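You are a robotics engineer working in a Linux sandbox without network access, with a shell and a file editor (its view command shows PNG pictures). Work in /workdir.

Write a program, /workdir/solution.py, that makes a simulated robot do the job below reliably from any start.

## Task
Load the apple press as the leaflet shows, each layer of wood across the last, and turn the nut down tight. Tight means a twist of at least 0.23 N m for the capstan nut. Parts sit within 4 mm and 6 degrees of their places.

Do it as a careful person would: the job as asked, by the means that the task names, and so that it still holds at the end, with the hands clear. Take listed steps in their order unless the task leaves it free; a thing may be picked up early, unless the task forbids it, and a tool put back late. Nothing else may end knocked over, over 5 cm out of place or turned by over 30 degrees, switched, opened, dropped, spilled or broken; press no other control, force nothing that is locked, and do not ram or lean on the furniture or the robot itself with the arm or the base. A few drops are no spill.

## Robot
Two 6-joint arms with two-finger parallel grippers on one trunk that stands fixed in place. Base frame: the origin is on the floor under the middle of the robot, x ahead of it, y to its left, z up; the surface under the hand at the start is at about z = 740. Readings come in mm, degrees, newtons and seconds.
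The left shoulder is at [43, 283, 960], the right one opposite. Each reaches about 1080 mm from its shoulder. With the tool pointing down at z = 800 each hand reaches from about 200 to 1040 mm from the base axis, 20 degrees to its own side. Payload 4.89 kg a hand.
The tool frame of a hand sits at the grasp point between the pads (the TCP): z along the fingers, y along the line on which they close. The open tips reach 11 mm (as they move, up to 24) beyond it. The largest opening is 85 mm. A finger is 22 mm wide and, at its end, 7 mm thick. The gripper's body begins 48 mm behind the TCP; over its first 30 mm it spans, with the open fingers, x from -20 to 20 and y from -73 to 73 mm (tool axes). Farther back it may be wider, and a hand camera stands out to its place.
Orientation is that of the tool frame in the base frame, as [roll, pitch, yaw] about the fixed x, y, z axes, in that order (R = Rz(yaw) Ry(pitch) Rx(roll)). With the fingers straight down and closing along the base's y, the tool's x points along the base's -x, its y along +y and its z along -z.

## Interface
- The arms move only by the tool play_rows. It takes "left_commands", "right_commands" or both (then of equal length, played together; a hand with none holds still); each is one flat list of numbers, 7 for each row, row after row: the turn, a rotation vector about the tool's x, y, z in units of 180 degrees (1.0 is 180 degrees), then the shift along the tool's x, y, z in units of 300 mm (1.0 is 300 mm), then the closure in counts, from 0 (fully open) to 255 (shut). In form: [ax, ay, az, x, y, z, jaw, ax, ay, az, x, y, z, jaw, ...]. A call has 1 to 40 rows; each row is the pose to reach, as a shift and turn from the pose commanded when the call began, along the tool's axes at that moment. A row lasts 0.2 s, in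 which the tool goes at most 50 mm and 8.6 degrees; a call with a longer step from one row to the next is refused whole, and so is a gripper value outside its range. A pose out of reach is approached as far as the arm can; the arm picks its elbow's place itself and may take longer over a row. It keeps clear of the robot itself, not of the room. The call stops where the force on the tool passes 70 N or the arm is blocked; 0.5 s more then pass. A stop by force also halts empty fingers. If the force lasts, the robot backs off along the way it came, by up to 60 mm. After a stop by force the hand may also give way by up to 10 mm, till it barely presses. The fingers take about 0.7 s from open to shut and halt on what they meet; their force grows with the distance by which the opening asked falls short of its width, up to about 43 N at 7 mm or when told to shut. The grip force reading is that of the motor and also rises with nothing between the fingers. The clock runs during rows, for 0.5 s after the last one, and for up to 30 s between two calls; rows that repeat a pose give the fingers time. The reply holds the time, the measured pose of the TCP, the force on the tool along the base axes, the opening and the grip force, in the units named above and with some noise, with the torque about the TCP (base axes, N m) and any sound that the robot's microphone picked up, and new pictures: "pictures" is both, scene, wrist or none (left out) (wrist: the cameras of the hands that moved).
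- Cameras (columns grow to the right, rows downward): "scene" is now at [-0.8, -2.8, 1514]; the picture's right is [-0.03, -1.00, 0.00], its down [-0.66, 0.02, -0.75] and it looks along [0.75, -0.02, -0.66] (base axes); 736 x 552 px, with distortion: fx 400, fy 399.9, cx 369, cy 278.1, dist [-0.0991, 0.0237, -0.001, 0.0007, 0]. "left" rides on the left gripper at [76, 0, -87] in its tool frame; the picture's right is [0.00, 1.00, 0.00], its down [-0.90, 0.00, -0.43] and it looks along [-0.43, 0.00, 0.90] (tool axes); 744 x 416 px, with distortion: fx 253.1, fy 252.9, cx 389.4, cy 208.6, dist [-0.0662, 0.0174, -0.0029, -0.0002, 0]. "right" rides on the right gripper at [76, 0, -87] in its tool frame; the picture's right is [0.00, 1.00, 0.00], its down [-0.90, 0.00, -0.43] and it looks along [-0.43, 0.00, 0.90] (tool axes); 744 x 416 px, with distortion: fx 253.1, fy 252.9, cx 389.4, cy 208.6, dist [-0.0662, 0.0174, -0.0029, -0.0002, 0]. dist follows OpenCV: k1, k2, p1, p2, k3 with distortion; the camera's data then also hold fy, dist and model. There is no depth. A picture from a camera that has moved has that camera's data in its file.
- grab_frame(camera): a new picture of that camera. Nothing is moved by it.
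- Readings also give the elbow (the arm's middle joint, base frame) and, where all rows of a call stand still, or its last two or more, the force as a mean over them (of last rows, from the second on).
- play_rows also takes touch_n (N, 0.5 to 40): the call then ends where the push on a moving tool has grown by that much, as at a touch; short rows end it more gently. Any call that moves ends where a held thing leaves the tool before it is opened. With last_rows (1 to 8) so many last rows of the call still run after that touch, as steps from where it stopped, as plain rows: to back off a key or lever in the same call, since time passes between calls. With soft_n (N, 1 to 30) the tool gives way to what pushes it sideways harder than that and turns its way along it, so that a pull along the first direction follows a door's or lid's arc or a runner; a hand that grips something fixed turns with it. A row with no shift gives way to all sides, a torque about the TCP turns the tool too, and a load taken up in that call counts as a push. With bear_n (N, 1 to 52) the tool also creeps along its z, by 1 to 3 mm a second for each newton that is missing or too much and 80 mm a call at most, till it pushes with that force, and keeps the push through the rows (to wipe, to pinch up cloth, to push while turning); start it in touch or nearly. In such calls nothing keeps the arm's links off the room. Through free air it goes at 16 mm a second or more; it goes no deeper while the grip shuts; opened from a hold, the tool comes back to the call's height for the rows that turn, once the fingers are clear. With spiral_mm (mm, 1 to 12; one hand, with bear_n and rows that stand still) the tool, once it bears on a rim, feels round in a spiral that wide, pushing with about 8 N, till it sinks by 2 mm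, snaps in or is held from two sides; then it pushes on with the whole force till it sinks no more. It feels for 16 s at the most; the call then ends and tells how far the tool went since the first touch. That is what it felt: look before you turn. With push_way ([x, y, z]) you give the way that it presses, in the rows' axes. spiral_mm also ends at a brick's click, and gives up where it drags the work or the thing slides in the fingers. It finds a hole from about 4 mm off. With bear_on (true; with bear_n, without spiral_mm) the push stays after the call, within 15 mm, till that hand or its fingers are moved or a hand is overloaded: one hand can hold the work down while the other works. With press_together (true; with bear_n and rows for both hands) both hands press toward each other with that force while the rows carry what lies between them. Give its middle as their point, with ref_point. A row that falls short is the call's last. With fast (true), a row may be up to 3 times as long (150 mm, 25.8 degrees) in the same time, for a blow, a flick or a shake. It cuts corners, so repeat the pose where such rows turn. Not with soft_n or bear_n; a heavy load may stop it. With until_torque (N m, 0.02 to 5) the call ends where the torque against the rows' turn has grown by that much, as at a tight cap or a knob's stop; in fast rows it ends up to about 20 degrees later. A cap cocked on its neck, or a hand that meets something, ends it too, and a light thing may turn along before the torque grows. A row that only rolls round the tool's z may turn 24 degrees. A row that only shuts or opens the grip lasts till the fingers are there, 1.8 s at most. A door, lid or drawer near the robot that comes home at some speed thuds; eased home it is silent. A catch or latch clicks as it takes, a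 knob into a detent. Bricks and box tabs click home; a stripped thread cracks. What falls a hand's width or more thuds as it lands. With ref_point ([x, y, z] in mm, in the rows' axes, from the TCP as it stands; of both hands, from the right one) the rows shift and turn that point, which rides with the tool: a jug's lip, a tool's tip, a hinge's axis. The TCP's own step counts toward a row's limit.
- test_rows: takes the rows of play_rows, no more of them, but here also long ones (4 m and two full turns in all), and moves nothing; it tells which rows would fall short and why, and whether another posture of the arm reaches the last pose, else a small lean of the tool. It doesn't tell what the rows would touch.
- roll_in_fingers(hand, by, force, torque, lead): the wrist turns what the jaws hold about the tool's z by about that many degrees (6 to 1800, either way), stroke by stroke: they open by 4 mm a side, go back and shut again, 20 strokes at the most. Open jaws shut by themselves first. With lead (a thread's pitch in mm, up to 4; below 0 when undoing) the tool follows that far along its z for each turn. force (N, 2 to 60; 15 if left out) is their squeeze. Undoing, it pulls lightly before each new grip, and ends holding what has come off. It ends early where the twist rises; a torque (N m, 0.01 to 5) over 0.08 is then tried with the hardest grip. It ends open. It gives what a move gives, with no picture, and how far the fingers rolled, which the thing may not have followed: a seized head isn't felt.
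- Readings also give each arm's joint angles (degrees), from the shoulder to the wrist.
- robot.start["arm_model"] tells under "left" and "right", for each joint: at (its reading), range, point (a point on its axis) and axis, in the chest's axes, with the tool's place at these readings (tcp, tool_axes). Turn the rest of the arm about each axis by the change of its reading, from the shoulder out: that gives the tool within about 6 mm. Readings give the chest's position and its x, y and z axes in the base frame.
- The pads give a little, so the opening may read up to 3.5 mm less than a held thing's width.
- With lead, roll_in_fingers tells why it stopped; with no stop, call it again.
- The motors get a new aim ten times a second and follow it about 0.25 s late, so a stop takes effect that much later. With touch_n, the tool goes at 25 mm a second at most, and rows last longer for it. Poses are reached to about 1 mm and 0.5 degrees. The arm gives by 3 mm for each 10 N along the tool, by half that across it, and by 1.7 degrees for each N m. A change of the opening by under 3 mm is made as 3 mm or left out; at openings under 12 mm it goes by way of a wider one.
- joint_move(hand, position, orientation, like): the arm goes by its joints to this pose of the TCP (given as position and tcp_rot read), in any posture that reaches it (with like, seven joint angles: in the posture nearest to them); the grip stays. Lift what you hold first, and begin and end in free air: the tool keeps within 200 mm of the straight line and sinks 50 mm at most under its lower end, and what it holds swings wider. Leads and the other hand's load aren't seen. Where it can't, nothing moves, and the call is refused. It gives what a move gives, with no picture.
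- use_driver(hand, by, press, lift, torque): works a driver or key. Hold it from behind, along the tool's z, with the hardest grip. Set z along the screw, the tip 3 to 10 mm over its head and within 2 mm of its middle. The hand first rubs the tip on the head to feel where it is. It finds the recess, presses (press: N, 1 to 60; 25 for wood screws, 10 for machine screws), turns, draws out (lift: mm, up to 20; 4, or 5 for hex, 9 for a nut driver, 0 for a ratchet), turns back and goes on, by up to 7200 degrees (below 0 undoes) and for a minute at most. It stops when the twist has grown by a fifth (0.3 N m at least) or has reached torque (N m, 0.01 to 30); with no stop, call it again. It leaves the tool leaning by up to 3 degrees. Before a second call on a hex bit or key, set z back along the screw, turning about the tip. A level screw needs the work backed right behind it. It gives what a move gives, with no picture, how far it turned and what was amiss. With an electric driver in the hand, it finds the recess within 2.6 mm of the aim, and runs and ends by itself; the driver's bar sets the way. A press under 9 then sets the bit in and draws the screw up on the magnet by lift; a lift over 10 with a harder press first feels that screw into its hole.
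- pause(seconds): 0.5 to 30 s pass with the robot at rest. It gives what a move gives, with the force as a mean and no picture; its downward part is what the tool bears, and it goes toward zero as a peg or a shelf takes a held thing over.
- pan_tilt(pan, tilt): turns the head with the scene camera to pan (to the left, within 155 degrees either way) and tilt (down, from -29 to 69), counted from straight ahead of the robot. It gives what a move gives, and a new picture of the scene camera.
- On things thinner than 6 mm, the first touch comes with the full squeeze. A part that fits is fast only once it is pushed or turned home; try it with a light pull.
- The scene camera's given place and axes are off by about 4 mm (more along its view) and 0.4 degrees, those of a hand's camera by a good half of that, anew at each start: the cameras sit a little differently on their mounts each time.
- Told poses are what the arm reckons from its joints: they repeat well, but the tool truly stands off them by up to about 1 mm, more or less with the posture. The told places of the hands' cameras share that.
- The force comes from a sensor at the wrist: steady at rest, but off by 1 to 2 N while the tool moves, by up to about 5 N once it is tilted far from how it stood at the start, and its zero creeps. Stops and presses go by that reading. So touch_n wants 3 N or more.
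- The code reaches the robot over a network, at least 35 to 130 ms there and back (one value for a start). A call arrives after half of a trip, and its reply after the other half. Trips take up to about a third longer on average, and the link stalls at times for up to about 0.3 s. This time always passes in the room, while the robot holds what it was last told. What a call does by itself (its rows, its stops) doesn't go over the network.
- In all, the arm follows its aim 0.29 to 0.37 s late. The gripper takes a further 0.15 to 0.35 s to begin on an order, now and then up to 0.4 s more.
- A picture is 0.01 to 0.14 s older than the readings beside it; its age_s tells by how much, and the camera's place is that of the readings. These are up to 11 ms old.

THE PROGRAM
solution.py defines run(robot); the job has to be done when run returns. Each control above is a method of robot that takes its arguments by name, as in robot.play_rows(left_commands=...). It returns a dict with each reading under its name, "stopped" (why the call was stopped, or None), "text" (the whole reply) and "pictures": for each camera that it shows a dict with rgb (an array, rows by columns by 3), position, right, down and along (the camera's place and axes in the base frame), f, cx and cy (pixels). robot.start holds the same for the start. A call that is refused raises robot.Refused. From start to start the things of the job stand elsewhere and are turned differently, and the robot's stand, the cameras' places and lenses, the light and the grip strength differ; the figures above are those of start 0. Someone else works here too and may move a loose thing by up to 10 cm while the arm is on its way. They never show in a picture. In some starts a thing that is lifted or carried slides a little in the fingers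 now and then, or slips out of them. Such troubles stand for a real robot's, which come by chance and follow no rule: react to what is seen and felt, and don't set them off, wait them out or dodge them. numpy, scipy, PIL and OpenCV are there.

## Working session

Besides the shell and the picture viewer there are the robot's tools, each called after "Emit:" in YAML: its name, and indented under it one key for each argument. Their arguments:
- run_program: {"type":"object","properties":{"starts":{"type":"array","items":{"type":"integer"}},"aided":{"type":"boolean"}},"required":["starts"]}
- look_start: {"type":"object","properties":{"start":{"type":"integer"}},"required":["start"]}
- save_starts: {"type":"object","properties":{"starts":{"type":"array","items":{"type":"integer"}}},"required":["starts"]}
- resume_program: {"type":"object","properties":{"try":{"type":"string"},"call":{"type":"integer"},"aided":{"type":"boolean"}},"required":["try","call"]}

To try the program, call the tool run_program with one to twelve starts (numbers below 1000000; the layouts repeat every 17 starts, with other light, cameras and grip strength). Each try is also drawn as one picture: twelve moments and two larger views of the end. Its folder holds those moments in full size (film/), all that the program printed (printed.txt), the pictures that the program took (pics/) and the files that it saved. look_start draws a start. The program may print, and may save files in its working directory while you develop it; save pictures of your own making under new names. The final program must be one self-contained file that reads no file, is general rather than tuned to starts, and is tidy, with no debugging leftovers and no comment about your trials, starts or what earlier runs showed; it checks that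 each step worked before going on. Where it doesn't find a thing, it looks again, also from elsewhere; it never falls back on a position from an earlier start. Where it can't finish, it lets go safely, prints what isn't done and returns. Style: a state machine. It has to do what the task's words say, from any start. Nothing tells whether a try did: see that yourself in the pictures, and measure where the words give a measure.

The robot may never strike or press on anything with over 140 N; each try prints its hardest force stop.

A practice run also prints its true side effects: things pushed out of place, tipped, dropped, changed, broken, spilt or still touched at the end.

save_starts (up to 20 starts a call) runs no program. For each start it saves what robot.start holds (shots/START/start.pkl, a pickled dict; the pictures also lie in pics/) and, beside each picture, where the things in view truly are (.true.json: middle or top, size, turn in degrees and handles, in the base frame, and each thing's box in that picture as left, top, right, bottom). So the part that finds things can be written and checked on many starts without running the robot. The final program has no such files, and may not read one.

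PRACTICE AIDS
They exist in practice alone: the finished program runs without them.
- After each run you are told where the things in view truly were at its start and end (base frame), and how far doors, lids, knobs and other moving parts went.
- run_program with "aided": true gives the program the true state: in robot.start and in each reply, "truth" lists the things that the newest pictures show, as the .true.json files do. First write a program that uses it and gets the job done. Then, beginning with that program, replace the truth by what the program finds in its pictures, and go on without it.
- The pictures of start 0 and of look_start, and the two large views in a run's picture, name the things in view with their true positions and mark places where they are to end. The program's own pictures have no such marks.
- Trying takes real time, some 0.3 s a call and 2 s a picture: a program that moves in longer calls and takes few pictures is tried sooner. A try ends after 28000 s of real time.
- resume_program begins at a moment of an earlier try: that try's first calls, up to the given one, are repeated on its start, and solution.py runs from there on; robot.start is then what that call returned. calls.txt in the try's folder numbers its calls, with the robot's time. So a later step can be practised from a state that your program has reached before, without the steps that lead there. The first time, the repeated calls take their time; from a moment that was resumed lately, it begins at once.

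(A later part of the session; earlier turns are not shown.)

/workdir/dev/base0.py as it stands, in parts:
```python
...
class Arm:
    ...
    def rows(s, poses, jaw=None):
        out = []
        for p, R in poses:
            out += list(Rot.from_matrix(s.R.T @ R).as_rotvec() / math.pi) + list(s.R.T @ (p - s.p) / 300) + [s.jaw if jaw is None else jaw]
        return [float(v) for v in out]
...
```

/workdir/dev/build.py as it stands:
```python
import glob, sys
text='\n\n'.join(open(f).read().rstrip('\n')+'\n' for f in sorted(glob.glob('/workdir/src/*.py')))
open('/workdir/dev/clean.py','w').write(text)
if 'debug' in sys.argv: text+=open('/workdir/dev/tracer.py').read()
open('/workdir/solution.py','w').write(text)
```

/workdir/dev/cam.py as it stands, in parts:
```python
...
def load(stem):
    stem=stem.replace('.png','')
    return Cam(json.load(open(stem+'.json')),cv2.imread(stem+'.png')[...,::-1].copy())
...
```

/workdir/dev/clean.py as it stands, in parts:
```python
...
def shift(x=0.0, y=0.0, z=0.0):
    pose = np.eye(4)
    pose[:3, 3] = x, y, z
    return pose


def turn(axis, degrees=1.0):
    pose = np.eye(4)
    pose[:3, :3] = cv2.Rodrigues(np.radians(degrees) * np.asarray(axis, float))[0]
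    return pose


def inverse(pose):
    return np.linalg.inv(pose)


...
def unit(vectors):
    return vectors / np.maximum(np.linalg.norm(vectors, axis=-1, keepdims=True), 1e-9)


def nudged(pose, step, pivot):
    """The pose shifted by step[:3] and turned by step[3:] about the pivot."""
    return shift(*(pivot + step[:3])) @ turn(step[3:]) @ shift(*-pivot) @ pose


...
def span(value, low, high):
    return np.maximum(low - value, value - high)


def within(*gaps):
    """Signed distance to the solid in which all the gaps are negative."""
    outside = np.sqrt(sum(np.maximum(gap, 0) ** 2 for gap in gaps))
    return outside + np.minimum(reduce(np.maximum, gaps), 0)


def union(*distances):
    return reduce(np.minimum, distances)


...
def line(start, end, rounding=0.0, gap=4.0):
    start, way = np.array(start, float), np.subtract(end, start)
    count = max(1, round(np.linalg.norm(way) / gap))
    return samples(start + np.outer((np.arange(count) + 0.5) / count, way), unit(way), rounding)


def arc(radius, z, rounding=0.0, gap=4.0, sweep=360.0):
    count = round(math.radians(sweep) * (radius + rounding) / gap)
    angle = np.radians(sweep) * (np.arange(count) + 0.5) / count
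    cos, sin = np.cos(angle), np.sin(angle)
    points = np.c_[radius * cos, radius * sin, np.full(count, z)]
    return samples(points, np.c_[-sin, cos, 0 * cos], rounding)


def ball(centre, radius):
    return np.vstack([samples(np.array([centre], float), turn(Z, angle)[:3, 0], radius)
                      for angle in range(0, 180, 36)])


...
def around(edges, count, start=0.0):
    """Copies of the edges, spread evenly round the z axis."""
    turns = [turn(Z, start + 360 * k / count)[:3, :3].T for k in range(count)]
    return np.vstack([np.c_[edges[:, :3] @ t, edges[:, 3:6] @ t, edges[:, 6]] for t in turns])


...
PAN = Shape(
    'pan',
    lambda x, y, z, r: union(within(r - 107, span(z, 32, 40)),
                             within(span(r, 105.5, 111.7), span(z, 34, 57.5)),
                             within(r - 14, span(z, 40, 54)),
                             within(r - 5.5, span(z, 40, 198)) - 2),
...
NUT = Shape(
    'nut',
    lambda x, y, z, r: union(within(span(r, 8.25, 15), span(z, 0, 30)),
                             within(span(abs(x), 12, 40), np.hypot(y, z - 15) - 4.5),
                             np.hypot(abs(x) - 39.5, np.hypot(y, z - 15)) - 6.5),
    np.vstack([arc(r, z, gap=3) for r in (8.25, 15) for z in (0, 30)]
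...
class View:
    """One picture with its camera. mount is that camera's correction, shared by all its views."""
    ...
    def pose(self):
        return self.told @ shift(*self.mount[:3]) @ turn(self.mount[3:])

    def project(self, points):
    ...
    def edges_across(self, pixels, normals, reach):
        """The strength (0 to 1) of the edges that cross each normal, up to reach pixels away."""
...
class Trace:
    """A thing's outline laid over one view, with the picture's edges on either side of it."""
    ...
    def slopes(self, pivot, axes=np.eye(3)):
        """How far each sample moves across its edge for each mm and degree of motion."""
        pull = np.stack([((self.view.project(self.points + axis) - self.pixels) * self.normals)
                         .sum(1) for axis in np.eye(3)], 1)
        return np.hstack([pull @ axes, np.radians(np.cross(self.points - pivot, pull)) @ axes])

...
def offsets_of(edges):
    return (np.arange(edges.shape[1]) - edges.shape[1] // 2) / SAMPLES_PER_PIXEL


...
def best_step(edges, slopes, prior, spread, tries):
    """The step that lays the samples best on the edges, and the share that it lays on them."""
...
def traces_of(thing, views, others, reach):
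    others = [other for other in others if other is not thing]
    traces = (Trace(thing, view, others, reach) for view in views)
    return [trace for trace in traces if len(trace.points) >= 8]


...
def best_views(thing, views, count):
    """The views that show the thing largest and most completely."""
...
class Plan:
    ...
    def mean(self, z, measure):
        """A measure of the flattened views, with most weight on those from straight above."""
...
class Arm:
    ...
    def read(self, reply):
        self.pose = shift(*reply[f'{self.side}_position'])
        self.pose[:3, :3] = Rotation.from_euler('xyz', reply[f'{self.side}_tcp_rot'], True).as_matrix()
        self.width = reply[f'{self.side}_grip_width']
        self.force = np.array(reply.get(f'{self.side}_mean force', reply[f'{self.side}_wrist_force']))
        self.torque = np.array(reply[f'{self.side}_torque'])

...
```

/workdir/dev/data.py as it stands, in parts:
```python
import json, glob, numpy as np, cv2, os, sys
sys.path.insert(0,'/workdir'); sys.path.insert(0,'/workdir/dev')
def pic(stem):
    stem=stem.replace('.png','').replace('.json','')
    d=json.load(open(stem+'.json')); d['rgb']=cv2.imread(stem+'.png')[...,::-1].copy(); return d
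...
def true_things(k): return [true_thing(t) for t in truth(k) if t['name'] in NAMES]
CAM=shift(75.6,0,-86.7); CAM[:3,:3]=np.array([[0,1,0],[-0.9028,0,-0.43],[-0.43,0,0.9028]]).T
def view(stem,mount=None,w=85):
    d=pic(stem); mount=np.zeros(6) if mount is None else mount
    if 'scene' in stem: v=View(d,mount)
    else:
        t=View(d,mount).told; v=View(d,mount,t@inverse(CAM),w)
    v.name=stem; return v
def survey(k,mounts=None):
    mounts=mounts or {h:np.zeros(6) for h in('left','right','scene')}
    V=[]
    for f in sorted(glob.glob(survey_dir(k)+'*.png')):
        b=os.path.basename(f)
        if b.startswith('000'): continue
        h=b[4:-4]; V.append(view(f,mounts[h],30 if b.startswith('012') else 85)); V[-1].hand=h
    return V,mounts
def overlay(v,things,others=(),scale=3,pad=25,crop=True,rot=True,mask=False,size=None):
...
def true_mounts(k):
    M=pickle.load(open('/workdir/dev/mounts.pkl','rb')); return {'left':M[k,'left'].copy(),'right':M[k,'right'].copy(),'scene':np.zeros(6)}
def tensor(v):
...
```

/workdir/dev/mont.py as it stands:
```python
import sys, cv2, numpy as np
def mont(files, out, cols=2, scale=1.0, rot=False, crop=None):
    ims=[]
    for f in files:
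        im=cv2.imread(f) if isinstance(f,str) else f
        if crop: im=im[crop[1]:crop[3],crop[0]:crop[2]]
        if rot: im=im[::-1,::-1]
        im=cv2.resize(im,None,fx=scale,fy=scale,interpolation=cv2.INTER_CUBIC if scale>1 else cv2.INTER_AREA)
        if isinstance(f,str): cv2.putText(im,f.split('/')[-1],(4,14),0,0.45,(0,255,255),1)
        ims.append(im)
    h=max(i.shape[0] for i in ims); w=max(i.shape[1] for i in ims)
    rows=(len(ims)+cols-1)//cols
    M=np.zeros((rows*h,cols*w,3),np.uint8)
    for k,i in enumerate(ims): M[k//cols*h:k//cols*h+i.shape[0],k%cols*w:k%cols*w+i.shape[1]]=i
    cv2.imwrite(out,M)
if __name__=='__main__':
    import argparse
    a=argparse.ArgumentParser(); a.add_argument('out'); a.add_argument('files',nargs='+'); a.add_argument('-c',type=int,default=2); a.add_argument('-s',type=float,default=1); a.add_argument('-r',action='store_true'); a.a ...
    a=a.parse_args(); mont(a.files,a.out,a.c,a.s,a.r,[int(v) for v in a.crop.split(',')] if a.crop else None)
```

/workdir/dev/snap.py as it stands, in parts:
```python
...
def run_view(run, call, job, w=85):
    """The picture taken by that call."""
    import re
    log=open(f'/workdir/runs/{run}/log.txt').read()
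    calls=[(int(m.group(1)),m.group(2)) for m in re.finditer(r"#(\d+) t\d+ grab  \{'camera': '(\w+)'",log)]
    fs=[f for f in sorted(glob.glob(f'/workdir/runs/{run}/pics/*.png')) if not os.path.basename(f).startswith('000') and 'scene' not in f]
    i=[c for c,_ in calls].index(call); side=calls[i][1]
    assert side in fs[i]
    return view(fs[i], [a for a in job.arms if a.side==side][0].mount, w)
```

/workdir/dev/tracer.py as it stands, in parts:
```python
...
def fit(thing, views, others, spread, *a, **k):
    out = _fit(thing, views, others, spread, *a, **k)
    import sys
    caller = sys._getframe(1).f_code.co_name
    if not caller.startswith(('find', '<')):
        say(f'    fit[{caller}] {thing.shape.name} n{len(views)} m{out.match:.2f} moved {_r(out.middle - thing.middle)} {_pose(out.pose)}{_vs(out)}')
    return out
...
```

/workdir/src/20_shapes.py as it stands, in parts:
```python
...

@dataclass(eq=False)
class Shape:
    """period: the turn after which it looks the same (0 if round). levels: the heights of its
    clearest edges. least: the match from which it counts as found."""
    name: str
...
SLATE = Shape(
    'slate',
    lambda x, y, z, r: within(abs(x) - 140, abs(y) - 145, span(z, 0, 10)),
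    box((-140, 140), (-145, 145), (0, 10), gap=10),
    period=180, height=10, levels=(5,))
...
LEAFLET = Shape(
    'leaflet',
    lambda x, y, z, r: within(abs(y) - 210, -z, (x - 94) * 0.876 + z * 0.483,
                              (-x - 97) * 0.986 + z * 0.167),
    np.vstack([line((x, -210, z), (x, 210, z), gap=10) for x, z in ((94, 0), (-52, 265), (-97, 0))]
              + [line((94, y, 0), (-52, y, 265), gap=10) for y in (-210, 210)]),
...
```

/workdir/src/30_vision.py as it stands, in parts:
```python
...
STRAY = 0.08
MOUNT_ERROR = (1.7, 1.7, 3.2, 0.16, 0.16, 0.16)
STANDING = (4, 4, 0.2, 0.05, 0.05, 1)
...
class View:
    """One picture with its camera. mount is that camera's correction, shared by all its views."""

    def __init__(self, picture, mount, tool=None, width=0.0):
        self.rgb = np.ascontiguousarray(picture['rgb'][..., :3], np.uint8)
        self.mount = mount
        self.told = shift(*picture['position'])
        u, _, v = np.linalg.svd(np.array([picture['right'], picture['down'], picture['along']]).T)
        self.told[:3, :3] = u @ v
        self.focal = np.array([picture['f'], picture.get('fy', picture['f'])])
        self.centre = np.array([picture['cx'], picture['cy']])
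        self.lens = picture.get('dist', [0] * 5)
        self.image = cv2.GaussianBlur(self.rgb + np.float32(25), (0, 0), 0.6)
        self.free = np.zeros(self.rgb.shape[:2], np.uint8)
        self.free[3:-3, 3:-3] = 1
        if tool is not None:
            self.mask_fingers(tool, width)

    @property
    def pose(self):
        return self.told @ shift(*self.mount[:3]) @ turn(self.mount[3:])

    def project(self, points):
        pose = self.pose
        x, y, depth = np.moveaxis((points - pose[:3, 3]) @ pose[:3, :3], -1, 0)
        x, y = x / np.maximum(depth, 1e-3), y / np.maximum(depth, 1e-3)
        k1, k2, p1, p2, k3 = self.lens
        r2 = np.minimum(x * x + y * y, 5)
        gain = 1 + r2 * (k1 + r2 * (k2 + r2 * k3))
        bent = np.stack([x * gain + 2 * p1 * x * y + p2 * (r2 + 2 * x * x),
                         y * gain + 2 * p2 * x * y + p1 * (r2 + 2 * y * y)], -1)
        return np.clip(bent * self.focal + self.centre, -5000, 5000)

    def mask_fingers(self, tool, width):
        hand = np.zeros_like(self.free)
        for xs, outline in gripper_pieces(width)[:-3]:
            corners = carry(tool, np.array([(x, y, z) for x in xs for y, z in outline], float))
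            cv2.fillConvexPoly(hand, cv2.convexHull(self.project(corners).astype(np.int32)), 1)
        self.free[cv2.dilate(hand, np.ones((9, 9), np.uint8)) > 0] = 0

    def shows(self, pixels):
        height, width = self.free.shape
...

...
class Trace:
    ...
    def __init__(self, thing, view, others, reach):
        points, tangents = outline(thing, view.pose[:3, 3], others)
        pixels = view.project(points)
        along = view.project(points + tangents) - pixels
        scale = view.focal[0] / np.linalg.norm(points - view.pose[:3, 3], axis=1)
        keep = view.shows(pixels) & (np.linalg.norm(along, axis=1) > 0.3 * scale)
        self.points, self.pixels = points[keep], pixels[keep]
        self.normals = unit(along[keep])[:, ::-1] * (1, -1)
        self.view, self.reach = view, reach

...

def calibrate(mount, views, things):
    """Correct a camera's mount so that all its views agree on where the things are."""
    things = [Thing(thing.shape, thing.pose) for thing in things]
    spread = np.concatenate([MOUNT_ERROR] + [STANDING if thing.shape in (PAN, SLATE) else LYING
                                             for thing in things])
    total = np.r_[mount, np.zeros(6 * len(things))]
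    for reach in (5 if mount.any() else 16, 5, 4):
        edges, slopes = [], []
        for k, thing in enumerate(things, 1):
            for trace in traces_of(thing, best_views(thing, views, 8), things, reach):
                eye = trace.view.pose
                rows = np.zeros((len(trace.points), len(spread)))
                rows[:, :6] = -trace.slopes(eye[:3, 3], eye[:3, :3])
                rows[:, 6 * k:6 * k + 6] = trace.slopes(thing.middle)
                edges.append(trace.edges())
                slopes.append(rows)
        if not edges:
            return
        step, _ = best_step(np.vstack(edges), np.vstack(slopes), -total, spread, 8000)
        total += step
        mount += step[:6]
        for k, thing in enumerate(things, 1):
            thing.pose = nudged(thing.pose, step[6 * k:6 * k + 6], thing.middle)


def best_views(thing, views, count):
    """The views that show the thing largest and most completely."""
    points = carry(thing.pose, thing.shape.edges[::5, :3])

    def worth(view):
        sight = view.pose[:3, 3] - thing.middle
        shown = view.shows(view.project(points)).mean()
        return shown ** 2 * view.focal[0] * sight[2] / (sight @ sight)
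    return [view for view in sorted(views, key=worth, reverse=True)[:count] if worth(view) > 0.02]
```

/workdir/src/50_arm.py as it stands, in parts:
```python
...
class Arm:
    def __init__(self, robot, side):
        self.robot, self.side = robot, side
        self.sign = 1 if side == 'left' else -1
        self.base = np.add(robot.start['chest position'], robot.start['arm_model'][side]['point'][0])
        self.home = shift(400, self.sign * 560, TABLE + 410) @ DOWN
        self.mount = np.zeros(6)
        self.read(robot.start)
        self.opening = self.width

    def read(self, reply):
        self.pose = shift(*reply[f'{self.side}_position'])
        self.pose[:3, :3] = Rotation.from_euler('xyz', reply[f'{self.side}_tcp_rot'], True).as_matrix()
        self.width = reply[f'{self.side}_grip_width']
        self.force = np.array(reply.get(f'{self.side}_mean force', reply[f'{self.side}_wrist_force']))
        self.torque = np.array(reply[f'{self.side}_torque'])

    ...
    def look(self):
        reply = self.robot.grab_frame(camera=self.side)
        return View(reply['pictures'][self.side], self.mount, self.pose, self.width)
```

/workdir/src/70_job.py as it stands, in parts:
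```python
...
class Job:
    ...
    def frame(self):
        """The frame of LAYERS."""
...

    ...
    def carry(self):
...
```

View /workdir/w/a.png

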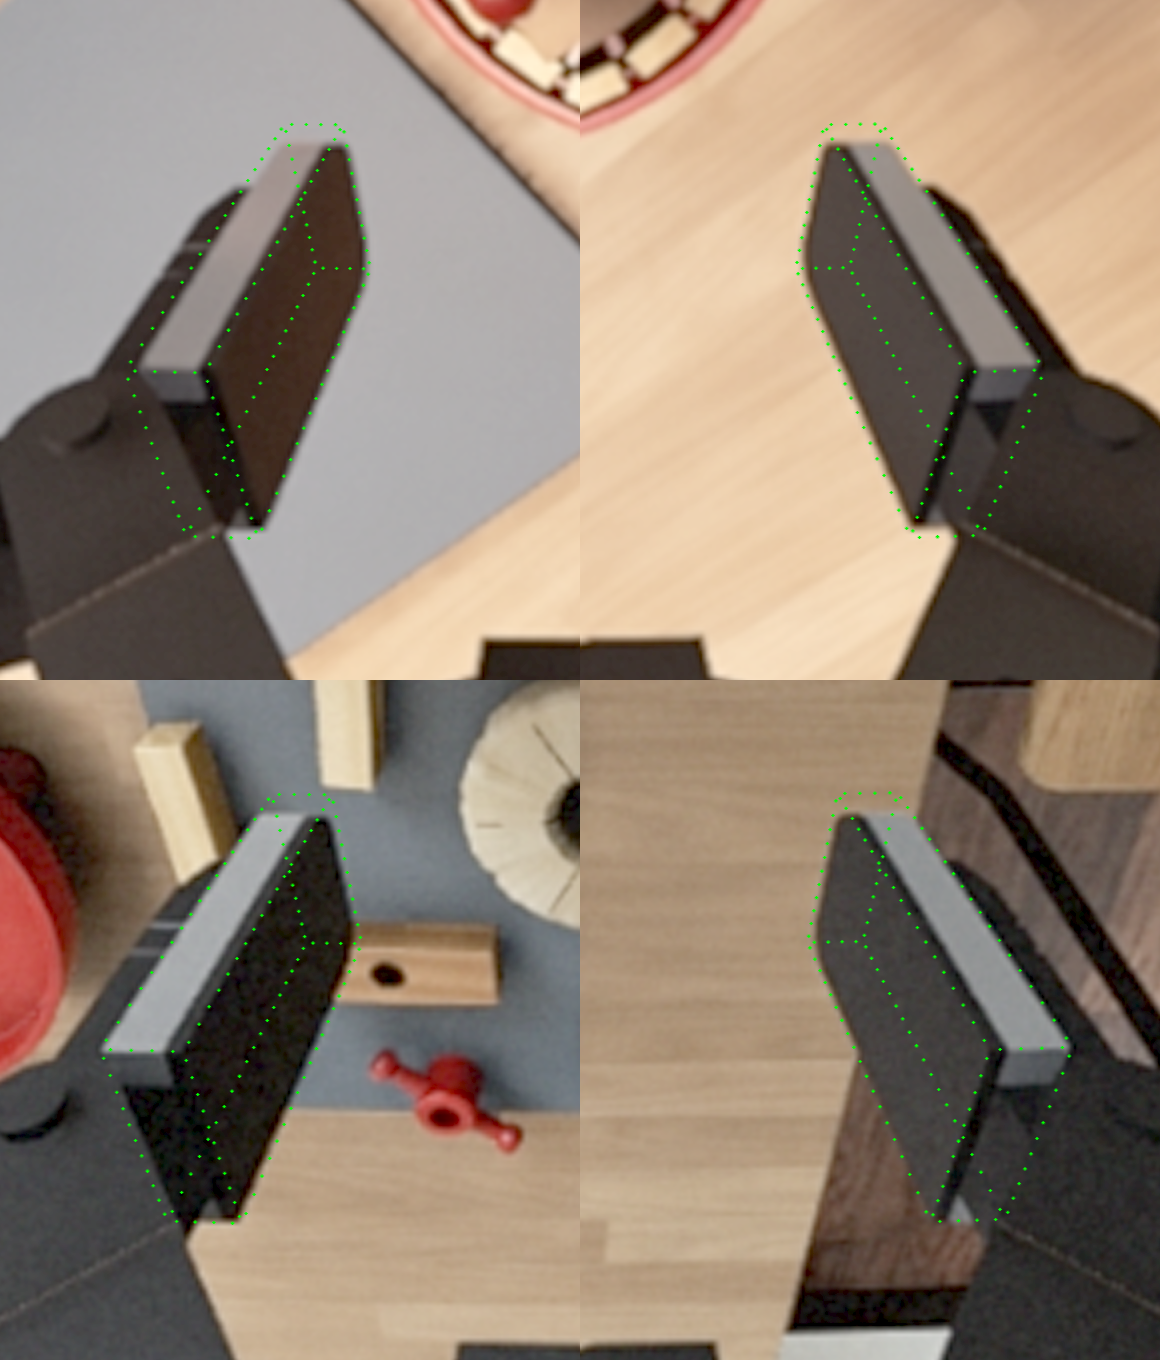

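```bash
cd /workdir && cat > dev/padfit.py <<'E'
import sys; sys.path.insert(0,'/workdir/dev')
from data import *
# each edge: fixed point, direction, range, and which coordinate is adjusted
def edges(P):
    out=[]
    for s in (1,-1):
        out+= [(0,line((11,s*P[0],-25),(11,s*P[0],7),gap=2)),(1,line((11,s*P[1],-25),(11,s*P[1],7),gap=2)),
               (2,line((11,s*44.5,P[2]),(11,s*48.5,P[2]),gap=0.7)),(3,line((-8,s*42.5,P[3]),(7,s*42.5,P[3]),gap=1.5)),
               (4,line((P[4],s*42.5,-22),(P[4],s*42.5,7),gap=2)),(5,line((11,s*44.5,P[5]),(11,s*48.5,P[5]),gap=0.7))]
    return out
P0=np.array([43.5,49.5,9.0,10.5,-11,-27.0])
data=[]
for k in range(17):
    M=true_mounts(k)
    V,_=survey(k,M)
    for h in ('left','right'):
        vs=[v for v in V if v.hand==h and not os.path.basename(v.name).startswith('012')][:5]
        data.append((k,h,M[h],M[h].copy(),vs))
def measure(v,P,reach):
    tool=v.told@inverse(CAM); rows=[]
    E=edges(P); 
    for j,(i,e) in enumerate(E):
        pts=carry(tool,e[:,:3]); px=v.project(pts); al=v.project(pts+e[:,3:6]@tool[:3,:3].T)-px; n=unit(al)[:,::-1]*(1,-1)
        prof=v.edges_across(px,n,reach).mean(0)
        dP=P.copy(); dP[i]+=1; e2=edges(dP)[j][1]
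        dm=((v.project(carry(tool,e2[:,:3]))-px)*n).sum(1).mean()
        dc=[-((v.project(pts+a)-px)*n).sum(1).mean() for a in v.pose[:3,:3].T]
        rows.append((i,prof,dm,dc))
    return rows
P=P0.copy()
for it,reach in enumerate((7,4,3,2,2)):
    A=[];b=[];res=[]
    for c,(k,h,m,m0,vs) in enumerate(data):
        R=[measure(v,P,reach) for v in vs]
        for j in range(12):
            prof=np.mean([r[j][1] for r in R],0); off=offsets_of(prof[None]); sm=ndimage.gaussian_filter1d(prof,1.0)*np.exp(-0.5*(off/reach)**2)
            o=off[np.argmax(sm)]; w=prof*np.exp(-0.5*((off-o)/0.8)**2); o=(w@off)/(w.sum()+1e-9)
            row=np.zeros(6+3*len(data)); row[R[0][j][0]]=R[0][j][2]; row[6+3*c:9+3*c]=R[0][j][3]
            A.append(row/0.3); b.append(o/0.3); res.append((R[0][j][0],w.sum()))
        for a in range(3):
            row=np.zeros(6+3*len(data)); row[6+3*c+a]=1/1.5; A.append(row); b.append((m0[a]-m[a])/1.5); res.append((9,0))
    A=np.array(A); b=np.array(b); w=np.ones(len(b))
    for _ in range(10):
        x=np.linalg.lstsq(A*w[:,None],b*w,rcond=None)[0]; r=b-A@x; w=1/np.sqrt(1+(r/2)**2)
    P+=x[:6]
    for c,d in enumerate(data): d[2][:3]+=x[6+3*c:9+3*c]
    res=np.array(res)
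    print(P.round(2),[ (round(np.median(abs(r[res[:,0]==i]))*0.3,2),round(np.mean(res[res[:,0]==i,1]),2)) for i in range(6)])
D=np.array([d[2][:3]-d[3][:3] for d in data]); print('pads - truthfit',D.mean(0).round(2),D.std(0).round(2))
M=np.array([d[2][:3] for d in data]); print('pads',M.mean(0).round(2),M.std(0).round(2))
for d in data:
    if d[0] in (2,6,10,16,0): print(d[0],d[1],d[2].round(2),d[3][:3].round(2))
E
python3 dev/padfit.py
```

```text
[ 44.12  49.33   7.2   10.21 -10.42 -26.73] [(np.float64(0.16), np.float64(0.82)), (np.float64(0.08), np.float64(0.8)), (np.float64(0.13), np.float64(0.78)), (np.float64(0.12), np.float64(0.85)), (np.float64(0.09), np.float64(0.82)), (np.float64(0.19), np.float64(0.74))]
[ 44.09  49.24   7.12  10.23 -10.52 -26.8 ] [(np.float64(0.07), np.float64(0.9)), (np.float64(0.04), np.float64(0.83)), (np.float64(0.12), np.float64(0.79)), (np.float64(0.07), np.float64(0.86)), (np.float64(0.06), np.float64(0.85)), (np.float64(0.1), np.float64(0.84))]
[ 44.09  49.25   7.14  10.22 -10.5  -26.78] [(np.float64(0.04), np.float64(0.9)), (np.float64(0.04), np.float64(0.83)), (np.float64(0.08), np.float64(0.79)), (np.float64(0.06), np.float64(0.86)), (np.float64(0.05), np.float64(0.84)), (np.float64(0.08), np.float64(0.84))]
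[ 44.1   49.26   7.17  10.23 -10.49 -26.77] [(np.float64(0.02), np.float64(0.89)), (np.float64(0.04), np.float64(0.83)), (np.float64(0.08), np.float64(0.79)), (np.float64(0.05), np.float64(0.86)), (np.float64(0.05), np.float64(0.84)), (np.float64(0.06), np.float64(0.84))]
[ 44.09  49.25   7.14  10.23 -10.5  -26.79] [(np.float64(0.03), np.float64(0.89)), (np.float64(0.03), np.float64(0.83)), (np.float64(0.08), np.float64(0.79)), (np.float64(0.06), np.float64(0.86)), (np.float64(0.05), np.float64(0.84)), (np.float64(0.08), np.float64(0.84))]
pads - truthfit [-0.62  0.04  0.  ] [0.76 0.89 0.96]
pads [ 0.2   0.35 -0.7 ] [1.45 1.49 2.68]
0 left [ 1.06  0.66 -4.38 -0.06  0.33 -0.19] [ 1.24  0.74 -4.9 ]
0 right [-1.23  2.5   3.6  -0.12 -0.12  0.02] [1.09 1.63 4.11]
2 left [ 0.43  1.23 -3.29 -0.07 -0.26 -0.12] [ 1.38  1.38 -5.  ]
2 right [ 0.87 -0.06 -3.94 -0.02  0.09  0.21] [ 1.04  0.47 -2.87]
6 left [-1.7  -0.48  4.64 -0.16  0.16  0.07] [-0.37 -0.15  4.23]
6 right [ 0.26 -1.46  0.69 -0.22 -0.17 -0.05] [-0.49 -1.8   1.89]
10 left [-0.17  0.42  2.23  0.   -0.17  0.05] [0.57 1.4  2.58]
10 right [ 2.16  0.31  2.81 -0.04  0.01 -0.23] [ 3.18 -0.12  2.92]
16 left [-1.65  0.11 -0.34 -0.04 -0.08 -0.19] [-0.61  1.53 -1.01]
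16 right [-0.47 -1.37 -2.81 -0.04 -0.13  0.06] [-0.56 -2.8  -2.62]
```

```bash
cd /workdir && python3 - <<'E'
p='src/20_shapes.py'; s=open(p).read()
s=s.replace('''

@dataclass(eq=False)
class Thing:''','''
# The pads of the open hand as its own camera sees them, in the tool frame.
PADS = Shape(
    'pads',
    lambda x, y, z, r: np.ones_like(x),
    np.vstack([line(*np.multiply(ends, (1, side, 1)), gap=1.5) for side in (1, -1) for ends in (
        [(11, 44.1, -25), (11, 44.1, 7)], [(11, 49.25, -25), (11, 49.25, 7)],
        [(-10.5, 42.5, -22), (-10.5, 42.5, 7)], [(-8, 42.5, 10.2), (7, 42.5, 10.2)],
        [(11, 44.5, 7.15), (11, 48.5, 7.15)], [(11, 44.5, -26.8), (11, 48.5, -26.8)])]),
    period=360, height=0)


@dataclass(eq=False)
class Thing:''')
open(p,'w').write(s)
E
python3 dev/build.py debug; cat > dev/caltest.py <<'E'
import sys; sys.path.insert(0,'/workdir/dev')
from data import *
half=float(sys.argv[1])
out={}
for k in range(17):
    M=true_mounts(k); V,_=survey(k,M); T=[t for t in true_things(k) if t.tilt==0 and t.shape not in (SLATE,LEAFLET)]
    for h in ('left','right'):
        m=M[h]; vs=[v for v in V if v.hand==h and not os.path.basename(v.name).startswith('012')]
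        for v in vs: v.centre=v.centre-half
        bare=[View(pic(v.name),m) for v in vs[:5]]
        for v in bare: v.centre=v.centre-half
        off=np.zeros(3)
        for reach in (6,4,3,3):
            E=[];S_=[]
            for v in bare:
                tr=Trace(Thing(PADS,v.told@inverse(CAM)),v,(),reach); eye=v.pose
                E.append(tr.edges()); S_.append(np.c_[-tr.slopes(eye[:3,3],eye[:3,:3]),np.zeros((len(tr.points),3))])
            for t in T:
                tt=Thing(t.shape,shift(*off)@t.pose)
                for tr in traces_of(tt,best_views(tt,vs,5),[],reach):
                    eye=tr.view.pose; E.append(tr.edges()); S_.append(np.c_[-tr.slopes(eye[:3,3],eye[:3,:3]),tr.slopes(tt.middle)[:,:3]])
            step,_=best_step(np.vstack(E),np.vstack(S_),-np.r_[m,off],np.array([3,3,5,.4,.4,.4,3,3,3]),500)
            m+=step[:6]; off+=step[6:]
        out[k,h]=np.r_[m,off]
A=np.array(list(out.values())); print(half,'mean',A.mean(0).round(2),'\n std',A.std(0).round(2))
pickle.dump(out,open('/workdir/dev/mounts2_%s.pkl'%half,'wb'))
for k in (0,2,6,10,16): print(k,out[k,'left'].round(2),out[k,'right'].round(2))
E
export OMP_NUM_THREADS=1 OPENBLAS_NUM_THREADS=1; (python3 dev/caltest.py 0 > w/c0.txt &  python3 dev/caltest.py 0.5 > w/c1.txt; wait); cat w/c0.txt w/c1.txt
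```

```text
0.0 mean [ 0.17  0.39 -0.74 -0.06 -0.04 -0.03 -0.06 -0.49  0.13] 
 std [1.46 1.47 2.68 0.1  0.15 0.15 0.99 0.75 0.99]
0 [ 1.1   0.75 -4.4   0.    0.32 -0.18 -0.24 -0.21 -0.39] [-1.26  2.44  3.64 -0.14 -0.11  0.01  0.62 -2.32  0.92]
2 [ 0.44  1.3  -3.35 -0.03 -0.27 -0.13  0.46 -0.89 -1.22] [ 0.81  0.08 -4.03  0.05  0.12  0.21 -1.22  0.02  0.81]
6 [-1.79 -0.53  4.58 -0.19  0.2   0.06  0.11 -0.93 -0.43] [ 0.22 -1.28  0.61 -0.12 -0.15 -0.05 -0.9   0.99  1.15]
10 [-0.25  0.34  2.11 -0.04 -0.14  0.08 -0.6  -0.48 -0.01] [ 2.15  0.21  2.75 -0.09  0.01 -0.21  0.76 -1.13  0.86]
16 [-1.78  0.16 -0.4  -0.03 -0.02 -0.18 -0.81 -0.66 -1.57] [-0.6  -1.23 -2.84  0.04 -0.06  0.08  0.5   0.6   1.21]
0.5 mean [ 0.01  0.28 -0.74 -0.   -0.06 -0.03  0.06 -0.03  0.38] 
 std [1.45 1.46 2.68 0.1  0.15 0.15 1.   0.74 0.89]
0 [ 0.95  0.63 -4.37  0.04  0.28 -0.17 -0.13  0.23  0.05] [-1.44  2.37  3.65 -0.06 -0.12  0.01  0.67 -1.84  1.05]
2 [ 0.29  1.16 -3.34  0.01 -0.3  -0.12  0.58 -0.46 -0.91] [ 0.62 -0.03 -4.03  0.11  0.1   0.21 -1.05  0.48  0.98]
6 [-1.93 -0.65  4.57 -0.14  0.18  0.08  0.22 -0.5  -0.17] [ 0.02 -1.39  0.63 -0.05 -0.16 -0.05 -0.79  1.53  1.24]
10 [-0.39  0.23  2.1   0.01 -0.16  0.09 -0.48 -0.06  0.3 ] [ 1.94  0.16  2.74 -0.01  0.01 -0.22  0.76 -0.62  0.99]
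16 [-1.91 -0.01 -0.37  0.01 -0.06 -0.16 -0.7  -0.15 -1.15] [-0.79 -1.3  -2.87  0.12 -0.08  0.07  0.62  1.07  1.32]
```

```bash
cd /workdir && python3 - <<'E'
p='src/30_vision.py'; s=open(p).read()
s=s.replace("MOUNT_ERROR = (1.7, 1.7, 3.2, 0.16, 0.16, 0.16)","CAMERA_ERROR = (1.7, 1.7, 3.2, 0.16, 0.16, 0.16, 1.4, 1.4, 1.2)")
s=s.replace('''    """One picture with its camera. mount is that camera's correction, shared by all its views."""

    def __init__(self, picture, mount, tool=None, width=0.0):
        self.rgb = np.ascontiguousarray(picture['rgb'][..., :3], np.uint8)
        self.mount = mount
''','''    """One picture with its camera, and the told pose and opening of the hand that carries it.

    error is shared by all views of a camera: its shift and turn on the mount, and the arm's offset.
    """

    def __init__(self, picture, error, tool=None, width=0.0):
        self.error, self.tool = error, tool
''')
s=s.replace("self.centre = np.array([picture['cx'], picture['cy']])","self.centre = np.array([picture['cx'], picture['cy']]) - 0.5")
s=s.replace('''        self.image = cv2.GaussianBlur(self.rgb + np.float32(25), (0, 0), 0.6)
        self.free = np.zeros(self.rgb.shape[:2], np.uint8)
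''','''        self.image = cv2.GaussianBlur(picture['rgb'][..., :3].astype(np.float32) + 25, (0, 0), 0.6)
        self.free = np.zeros(self.image.shape[:2], np.uint8)
''')
s=s.replace("            self.mask_fingers(tool, width)","            self.mask_fingers(width)")
s=s.replace("        return self.told @ shift(*self.mount[:3]) @ turn(self.mount[3:])","        return shift(*self.error[6:]) @ self.told @ shift(*self.error[:3]) @ turn(self.error[3:6])")
s=s.replace('''    def mask_fingers(self, tool, width):
        hand = np.zeros_like(self.free)
''','''    def mask_fingers(self, width):
        hand, tool = np.zeros_like(self.free), shift(*self.error[6:]) @ self.tool
''')
s=s.replace("        keep = view.shows(pixels) & (np.linalg.norm(along, axis=1) > 0.3 * scale)","""        keep = view.shows(pixels) | (thing.shape is PADS)
        keep &= np.linalg.norm(along, axis=1) > 0.3 * scale""")
a=s.index('def calibrate'); b=s.index('def best_views')
s=s[:a]+'''def calibrate(error, views, pan, spread):
    """Correct a hand camera's error by its own pads, and so that all its views agree on the pan."""
    spread, total = np.r_[CAMERA_ERROR, spread], np.r_[error, np.zeros(6)]
    for reach, count in ((14, 0), (7, 8), (5, 8), (4, 8)):
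        pads = [Trace(Thing(PADS, shift(*error[6:]) @ view.tool), view, (), reach)
                for view in views[:5]]
        traces, slopes = pads + traces_of(pan, best_views(pan, views, count), (), reach), []
        for trace in traces:
            eye, moves = trace.view.pose, trace.slopes(pan.middle) * (trace not in pads)
            slopes.append(np.c_[-trace.slopes(eye[:3, 3], eye[:3, :3]), -moves[:, :3], moves])
        step, _ = best_step(np.vstack([trace.edges() for trace in traces]), np.vstack(slopes),
                            -total, spread, 4000)
        total += step
        error += step[:9]
        pan.pose = nudged(pan.pose, step[9:], pan.middle)


'''+s[b:]
open(p,'w').write(s)
p='src/50_arm.py'; s=open(p).read()
s=s.replace("        self.mount = np.zeros(6)\n","        self.error = np.zeros(9)\n")
s=s.replace('''    def read(self, reply):
        self.pose = shift(*reply[f'{self.side}_position'])
        self.pose[:3, :3] =''','''    @property
    def pose(self):
        return shift(*self.error[6:]) @ self.told

    def read(self, reply):
        self.told = shift(*reply[f'{self.side}_position'])
        self.told[:3, :3] =''')
s=s.replace("self.mount, self.pose, self.width)","self.error, self.told, self.width)")
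open(p,'w').write(s)
p='dev/data.py'; s=open(p).read()
s=s.replace("mount=np.zeros(6) if","mount=np.zeros(9) if").replace("{h:np.zeros(6) for","{h:np.zeros(9) for")
s=s.replace("v.name=stem; return v","v.name=stem; v.rgb=d['rgb']; return v")
s=s.replace("""    M=pickle.load(open('/workdir/dev/mounts.pkl','rb')); return {'left':M[k,'left'].copy(),'right':M[k,'right'].copy(),'scene':np.zeros(6)}""",
"""    M=pickle.load(open('/workdir/dev/mounts2_0.5.pkl','rb')); f=np.r_[np.ones(6),-np.ones(3)]; return {'left':M[k,'left']*f,'right':M[k,'right']*f,'scene':np.zeros(9)}""")
open(p,'w').write(s)
E
python3 dev/build.py debug; cat > dev/caltest2.py <<'E'
import sys; sys.path.insert(0,'/workdir/dev')
from data import *
np.set_printoptions(linewidth=200,suppress=True)
for run,k in (('014_start2',2),('015_start0',0),('015_start6',6),('015_start10',10),('015_start16',16)):
    fs=[f for f in sorted(glob.glob(f'/workdir/runs/{run}/pics/*.png')) if not os.path.basename(f).startswith('000') and 'scene' not in f][:22]
    T=true_mounts(k); tp=[t for t in true_things(k) if t.shape is PAN][0]
    for name,sel in (('all',range(22)),('sweep',range(12)),('3',[*range(12),12,14,16,17,19,21])):
      for h in ('left','right'):
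        e=np.zeros(9); vs=[view(fs[i],e) for i in sel if h in fs[i]]
        pan=Thing(PAN,shift(1,-1,0)@tp.pose); calibrate(e,vs,pan,STANDING)
        d=e-T[h]; d[6:8]-=(pan.pose-tp.pose)[:2,3]
        print(k,name.ljust(5),h[0],d.round(2))
E
python3 dev/caltest2.py
```

```text
2 all   l [-0.08  0.   -0.03 -0.01  0.05  0.02  0.2  -0.2   0.23]
2 all   r [-0.16  0.03 -0.08  0.    0.11  0.09  0.06 -0.52  0.64]
2 sweep l [-0.02  0.01 -0.05 -0.02  0.04  0.06  0.6  -0.44  0.08]
2 sweep r [ 0.09 -0.09 -0.04 -0.06 -0.04  0.01 -0.25  0.2   0.27]
2 3     l [-0.07 -0.01 -0.02 -0.02  0.04  0.02  0.15 -0.06  0.23]
2 3     r [-0.14 -0.04 -0.08 -0.02  0.09  0.04  0.13 -0.6   0.12]
0 all   l [ 0.19  0.07  0.01  0.04 -0.09  0.01  0.3   1.12  0.11]
0 all   r [ 0.02  0.05 -0.02  0.01 -0.02 -0.03 -0.36  0.3   0.28]
0 sweep l [ 0.25  0.13 -0.09  0.07 -0.08  0.06  0.82  0.61 -0.11]
0 sweep r [ 0.02  0.07 -0.01  0.04 -0.01  0.   -0.12  0.03  0.3 ]
0 3     l [ 0.18  0.06  0.    0.04 -0.07  0.02  0.31  0.93  0.13]
0 3     r [ 0.04  0.05 -0.03  0.01 -0.03 -0.02 -0.29  0.29  0.26]
6 all   l [-0.11  0.08 -0.03  0.04  0.08  0.03  0.25 -0.37  0.69]
6 all   r [ 0.02  0.26 -0.08  0.15  0.03  0.07  0.86 -0.17  0.38]
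6 sweep l [ 0.1   0.13 -0.09  0.07 -0.02  0.06  1.06 -0.05  0.09]
6 sweep r [-0.    0.11 -0.07  0.06  0.   -0.01  0.65 -0.05  0.08]
6 3     l [-0.08  0.07 -0.02  0.03  0.08  0.06  0.37 -0.38  0.72]
6 3     r [ 0.01  0.23 -0.09  0.14  0.02  0.03  0.89 -0.1   0.29]
10 all   l [ 0.02  0.01  0.04  0.01 -0.01  0.02 -0.59  0.06  0.5 ]
10 all   r [ 0.05  0.17 -0.07  0.09  0.02  0.09 -0.04 -0.26  0.09]
10 sweep l [ 0.01  0.01 -0.01  0.    0.01  0.03 -0.27  0.04  0.56]
10 sweep r [ 0.02  0.12 -0.06  0.06  0.01  0.05  0.05  0.04 -0.16]
10 3     l [ 0.    0.02  0.04  0.01 -0.   -0.01 -0.54  0.14  0.48]
10 3     r [ 0.02  0.14 -0.07  0.07  0.02  0.07 -0.09 -0.34  0.11]
16 all   l [-0.03  0.02 -0.06  0.01 -0.01 -0.03  0.14  0.03 -0.13]
16 all   r [-0.2   0.05  0.01  0.02  0.07 -0.06  0.29 -0.65  0.43]
16 sweep l [-0.02 -0.06 -0.04 -0.04 -0.01 -0.02  0.05 -0.25 -0.43]
16 sweep r [-0.15  0.16 -0.05  0.09  0.05 -0.05  0.61 -0.65  0.52]
16 3     l [-0.03 -0.03 -0.04 -0.02 -0.   -0.02 -0.03 -0.02 -0.18]
16 3     r [-0.13  0.05  0.04  0.02  0.05 -0.03  0.24 -0.66  0.38]
```

```bash
cd /workdir && cat > dev/nutfit.py <<'E'
import sys; sys.path.insert(0,'/workdir/dev')
from data import *
import re
np.set_printoptions(linewidth=200,suppress=True)
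def run_pics(run):
    log=open(f'/workdir/runs/{run}/log.txt').read()
    calls=[int(m.group(1)) for m in re.finditer(r"#(\d+) t\d+ grab ",log)]
    fs=[f for f in sorted(glob.glob(f'/workdir/runs/{run}/pics/*.png')) if not os.path.basename(f).startswith('000') and 'scene' not in f]
    return dict(zip(calls,fs))
sets=[]
for k in (0,1,2,3,5,6,7,9,10,12,16):
    V,_=survey(k,true_mounts(k)); t=[t for t in true_things(k) if t.shape is NUT]
    if t and t[0].tilt==0: sets.append((t[0].pose,best_views(t[0],[v for v in V if v.hand!='scene'],3)))
for run,k,call,xy,yaw in (('015_start10',10,379,(740,30),-114.5),('015_start16',16,469,(809,-79),77),('015_start10',10,391,(740,30),-118)):
    P=run_pics(run); call=min(P,key=lambda c:abs(c-call)); h='left' if 'left' in P[call] else 'right'
    sets.append((shift(*xy,921)@turn(Z,yaw),[view(P[call],true_mounts(k)[h])]))
ims=[]
for pose,vs in sets[-3:-1]+sets[:4]:
    f=fit(Thing(NUT,pose),vs,[],(1.5,1.5,0.1,.1,.1,3)); ims.append(cv2.resize(overlay(vs[0],[f],size=500,pad=8),(500,500)))
cv2.imwrite('/workdir/w/a.png',np.vstack([np.hstack(ims[:3]),np.hstack(ims[3:])]))
def make(R,b,a,kx,kr,az):
    return Shape('nut',lambda x,y,z,r: union(within(span(r,b,R),span(z,0,30)),within(span(abs(x),12,kx),np.hypot(y,z-az)-a),np.hypot(abs(x)-kx,np.hypot(y,z-az))-kr),
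      np.vstack([arc(r,z,gap=3) for r in (b,R) for z in (0,30)]+[line((0,0,0),(0,0,30),R,gap=3),around(line((15,0,az),(35,0,az),a,gap=3),2),around(ball((kx,0,az),kr),2)]),180,30)
def score(p):
    sh=make(*p); return np.array([fit(Thing(sh,pose),vs,[],(1,1,0.1,.1,.1,2),tries=50).match for pose,vs in sets])
p=np.array([15,8.25,4.5,39.5,6.5,15]); best=score(p).mean(); print(p,best)
for d in (0.8,0.4,0.4,0.2):
    for i in range(6):
        for s in (1,-1):
            q=p.copy(); q[i]+=s*d; sc=score(q).mean()
            if sc>best+0.001: p,best=q,sc; break
    print(p,best)
E
python3 dev/nutfit.py
```

```text
[15.    8.25  4.5  39.5   6.5  15.  ] 0.5953800158109386
[15.    8.25  5.3  39.5   7.3  15.8 ] 0.6241640019162192
[15.4   8.25  5.3  39.9   7.3  16.2 ] 0.6369707959421034
[15.4   8.25  5.3  39.9   7.3  16.6 ] 0.6436081923014811
[15.4   8.25  5.3  39.9   7.3  16.6 ] 0.6436081923014811
```

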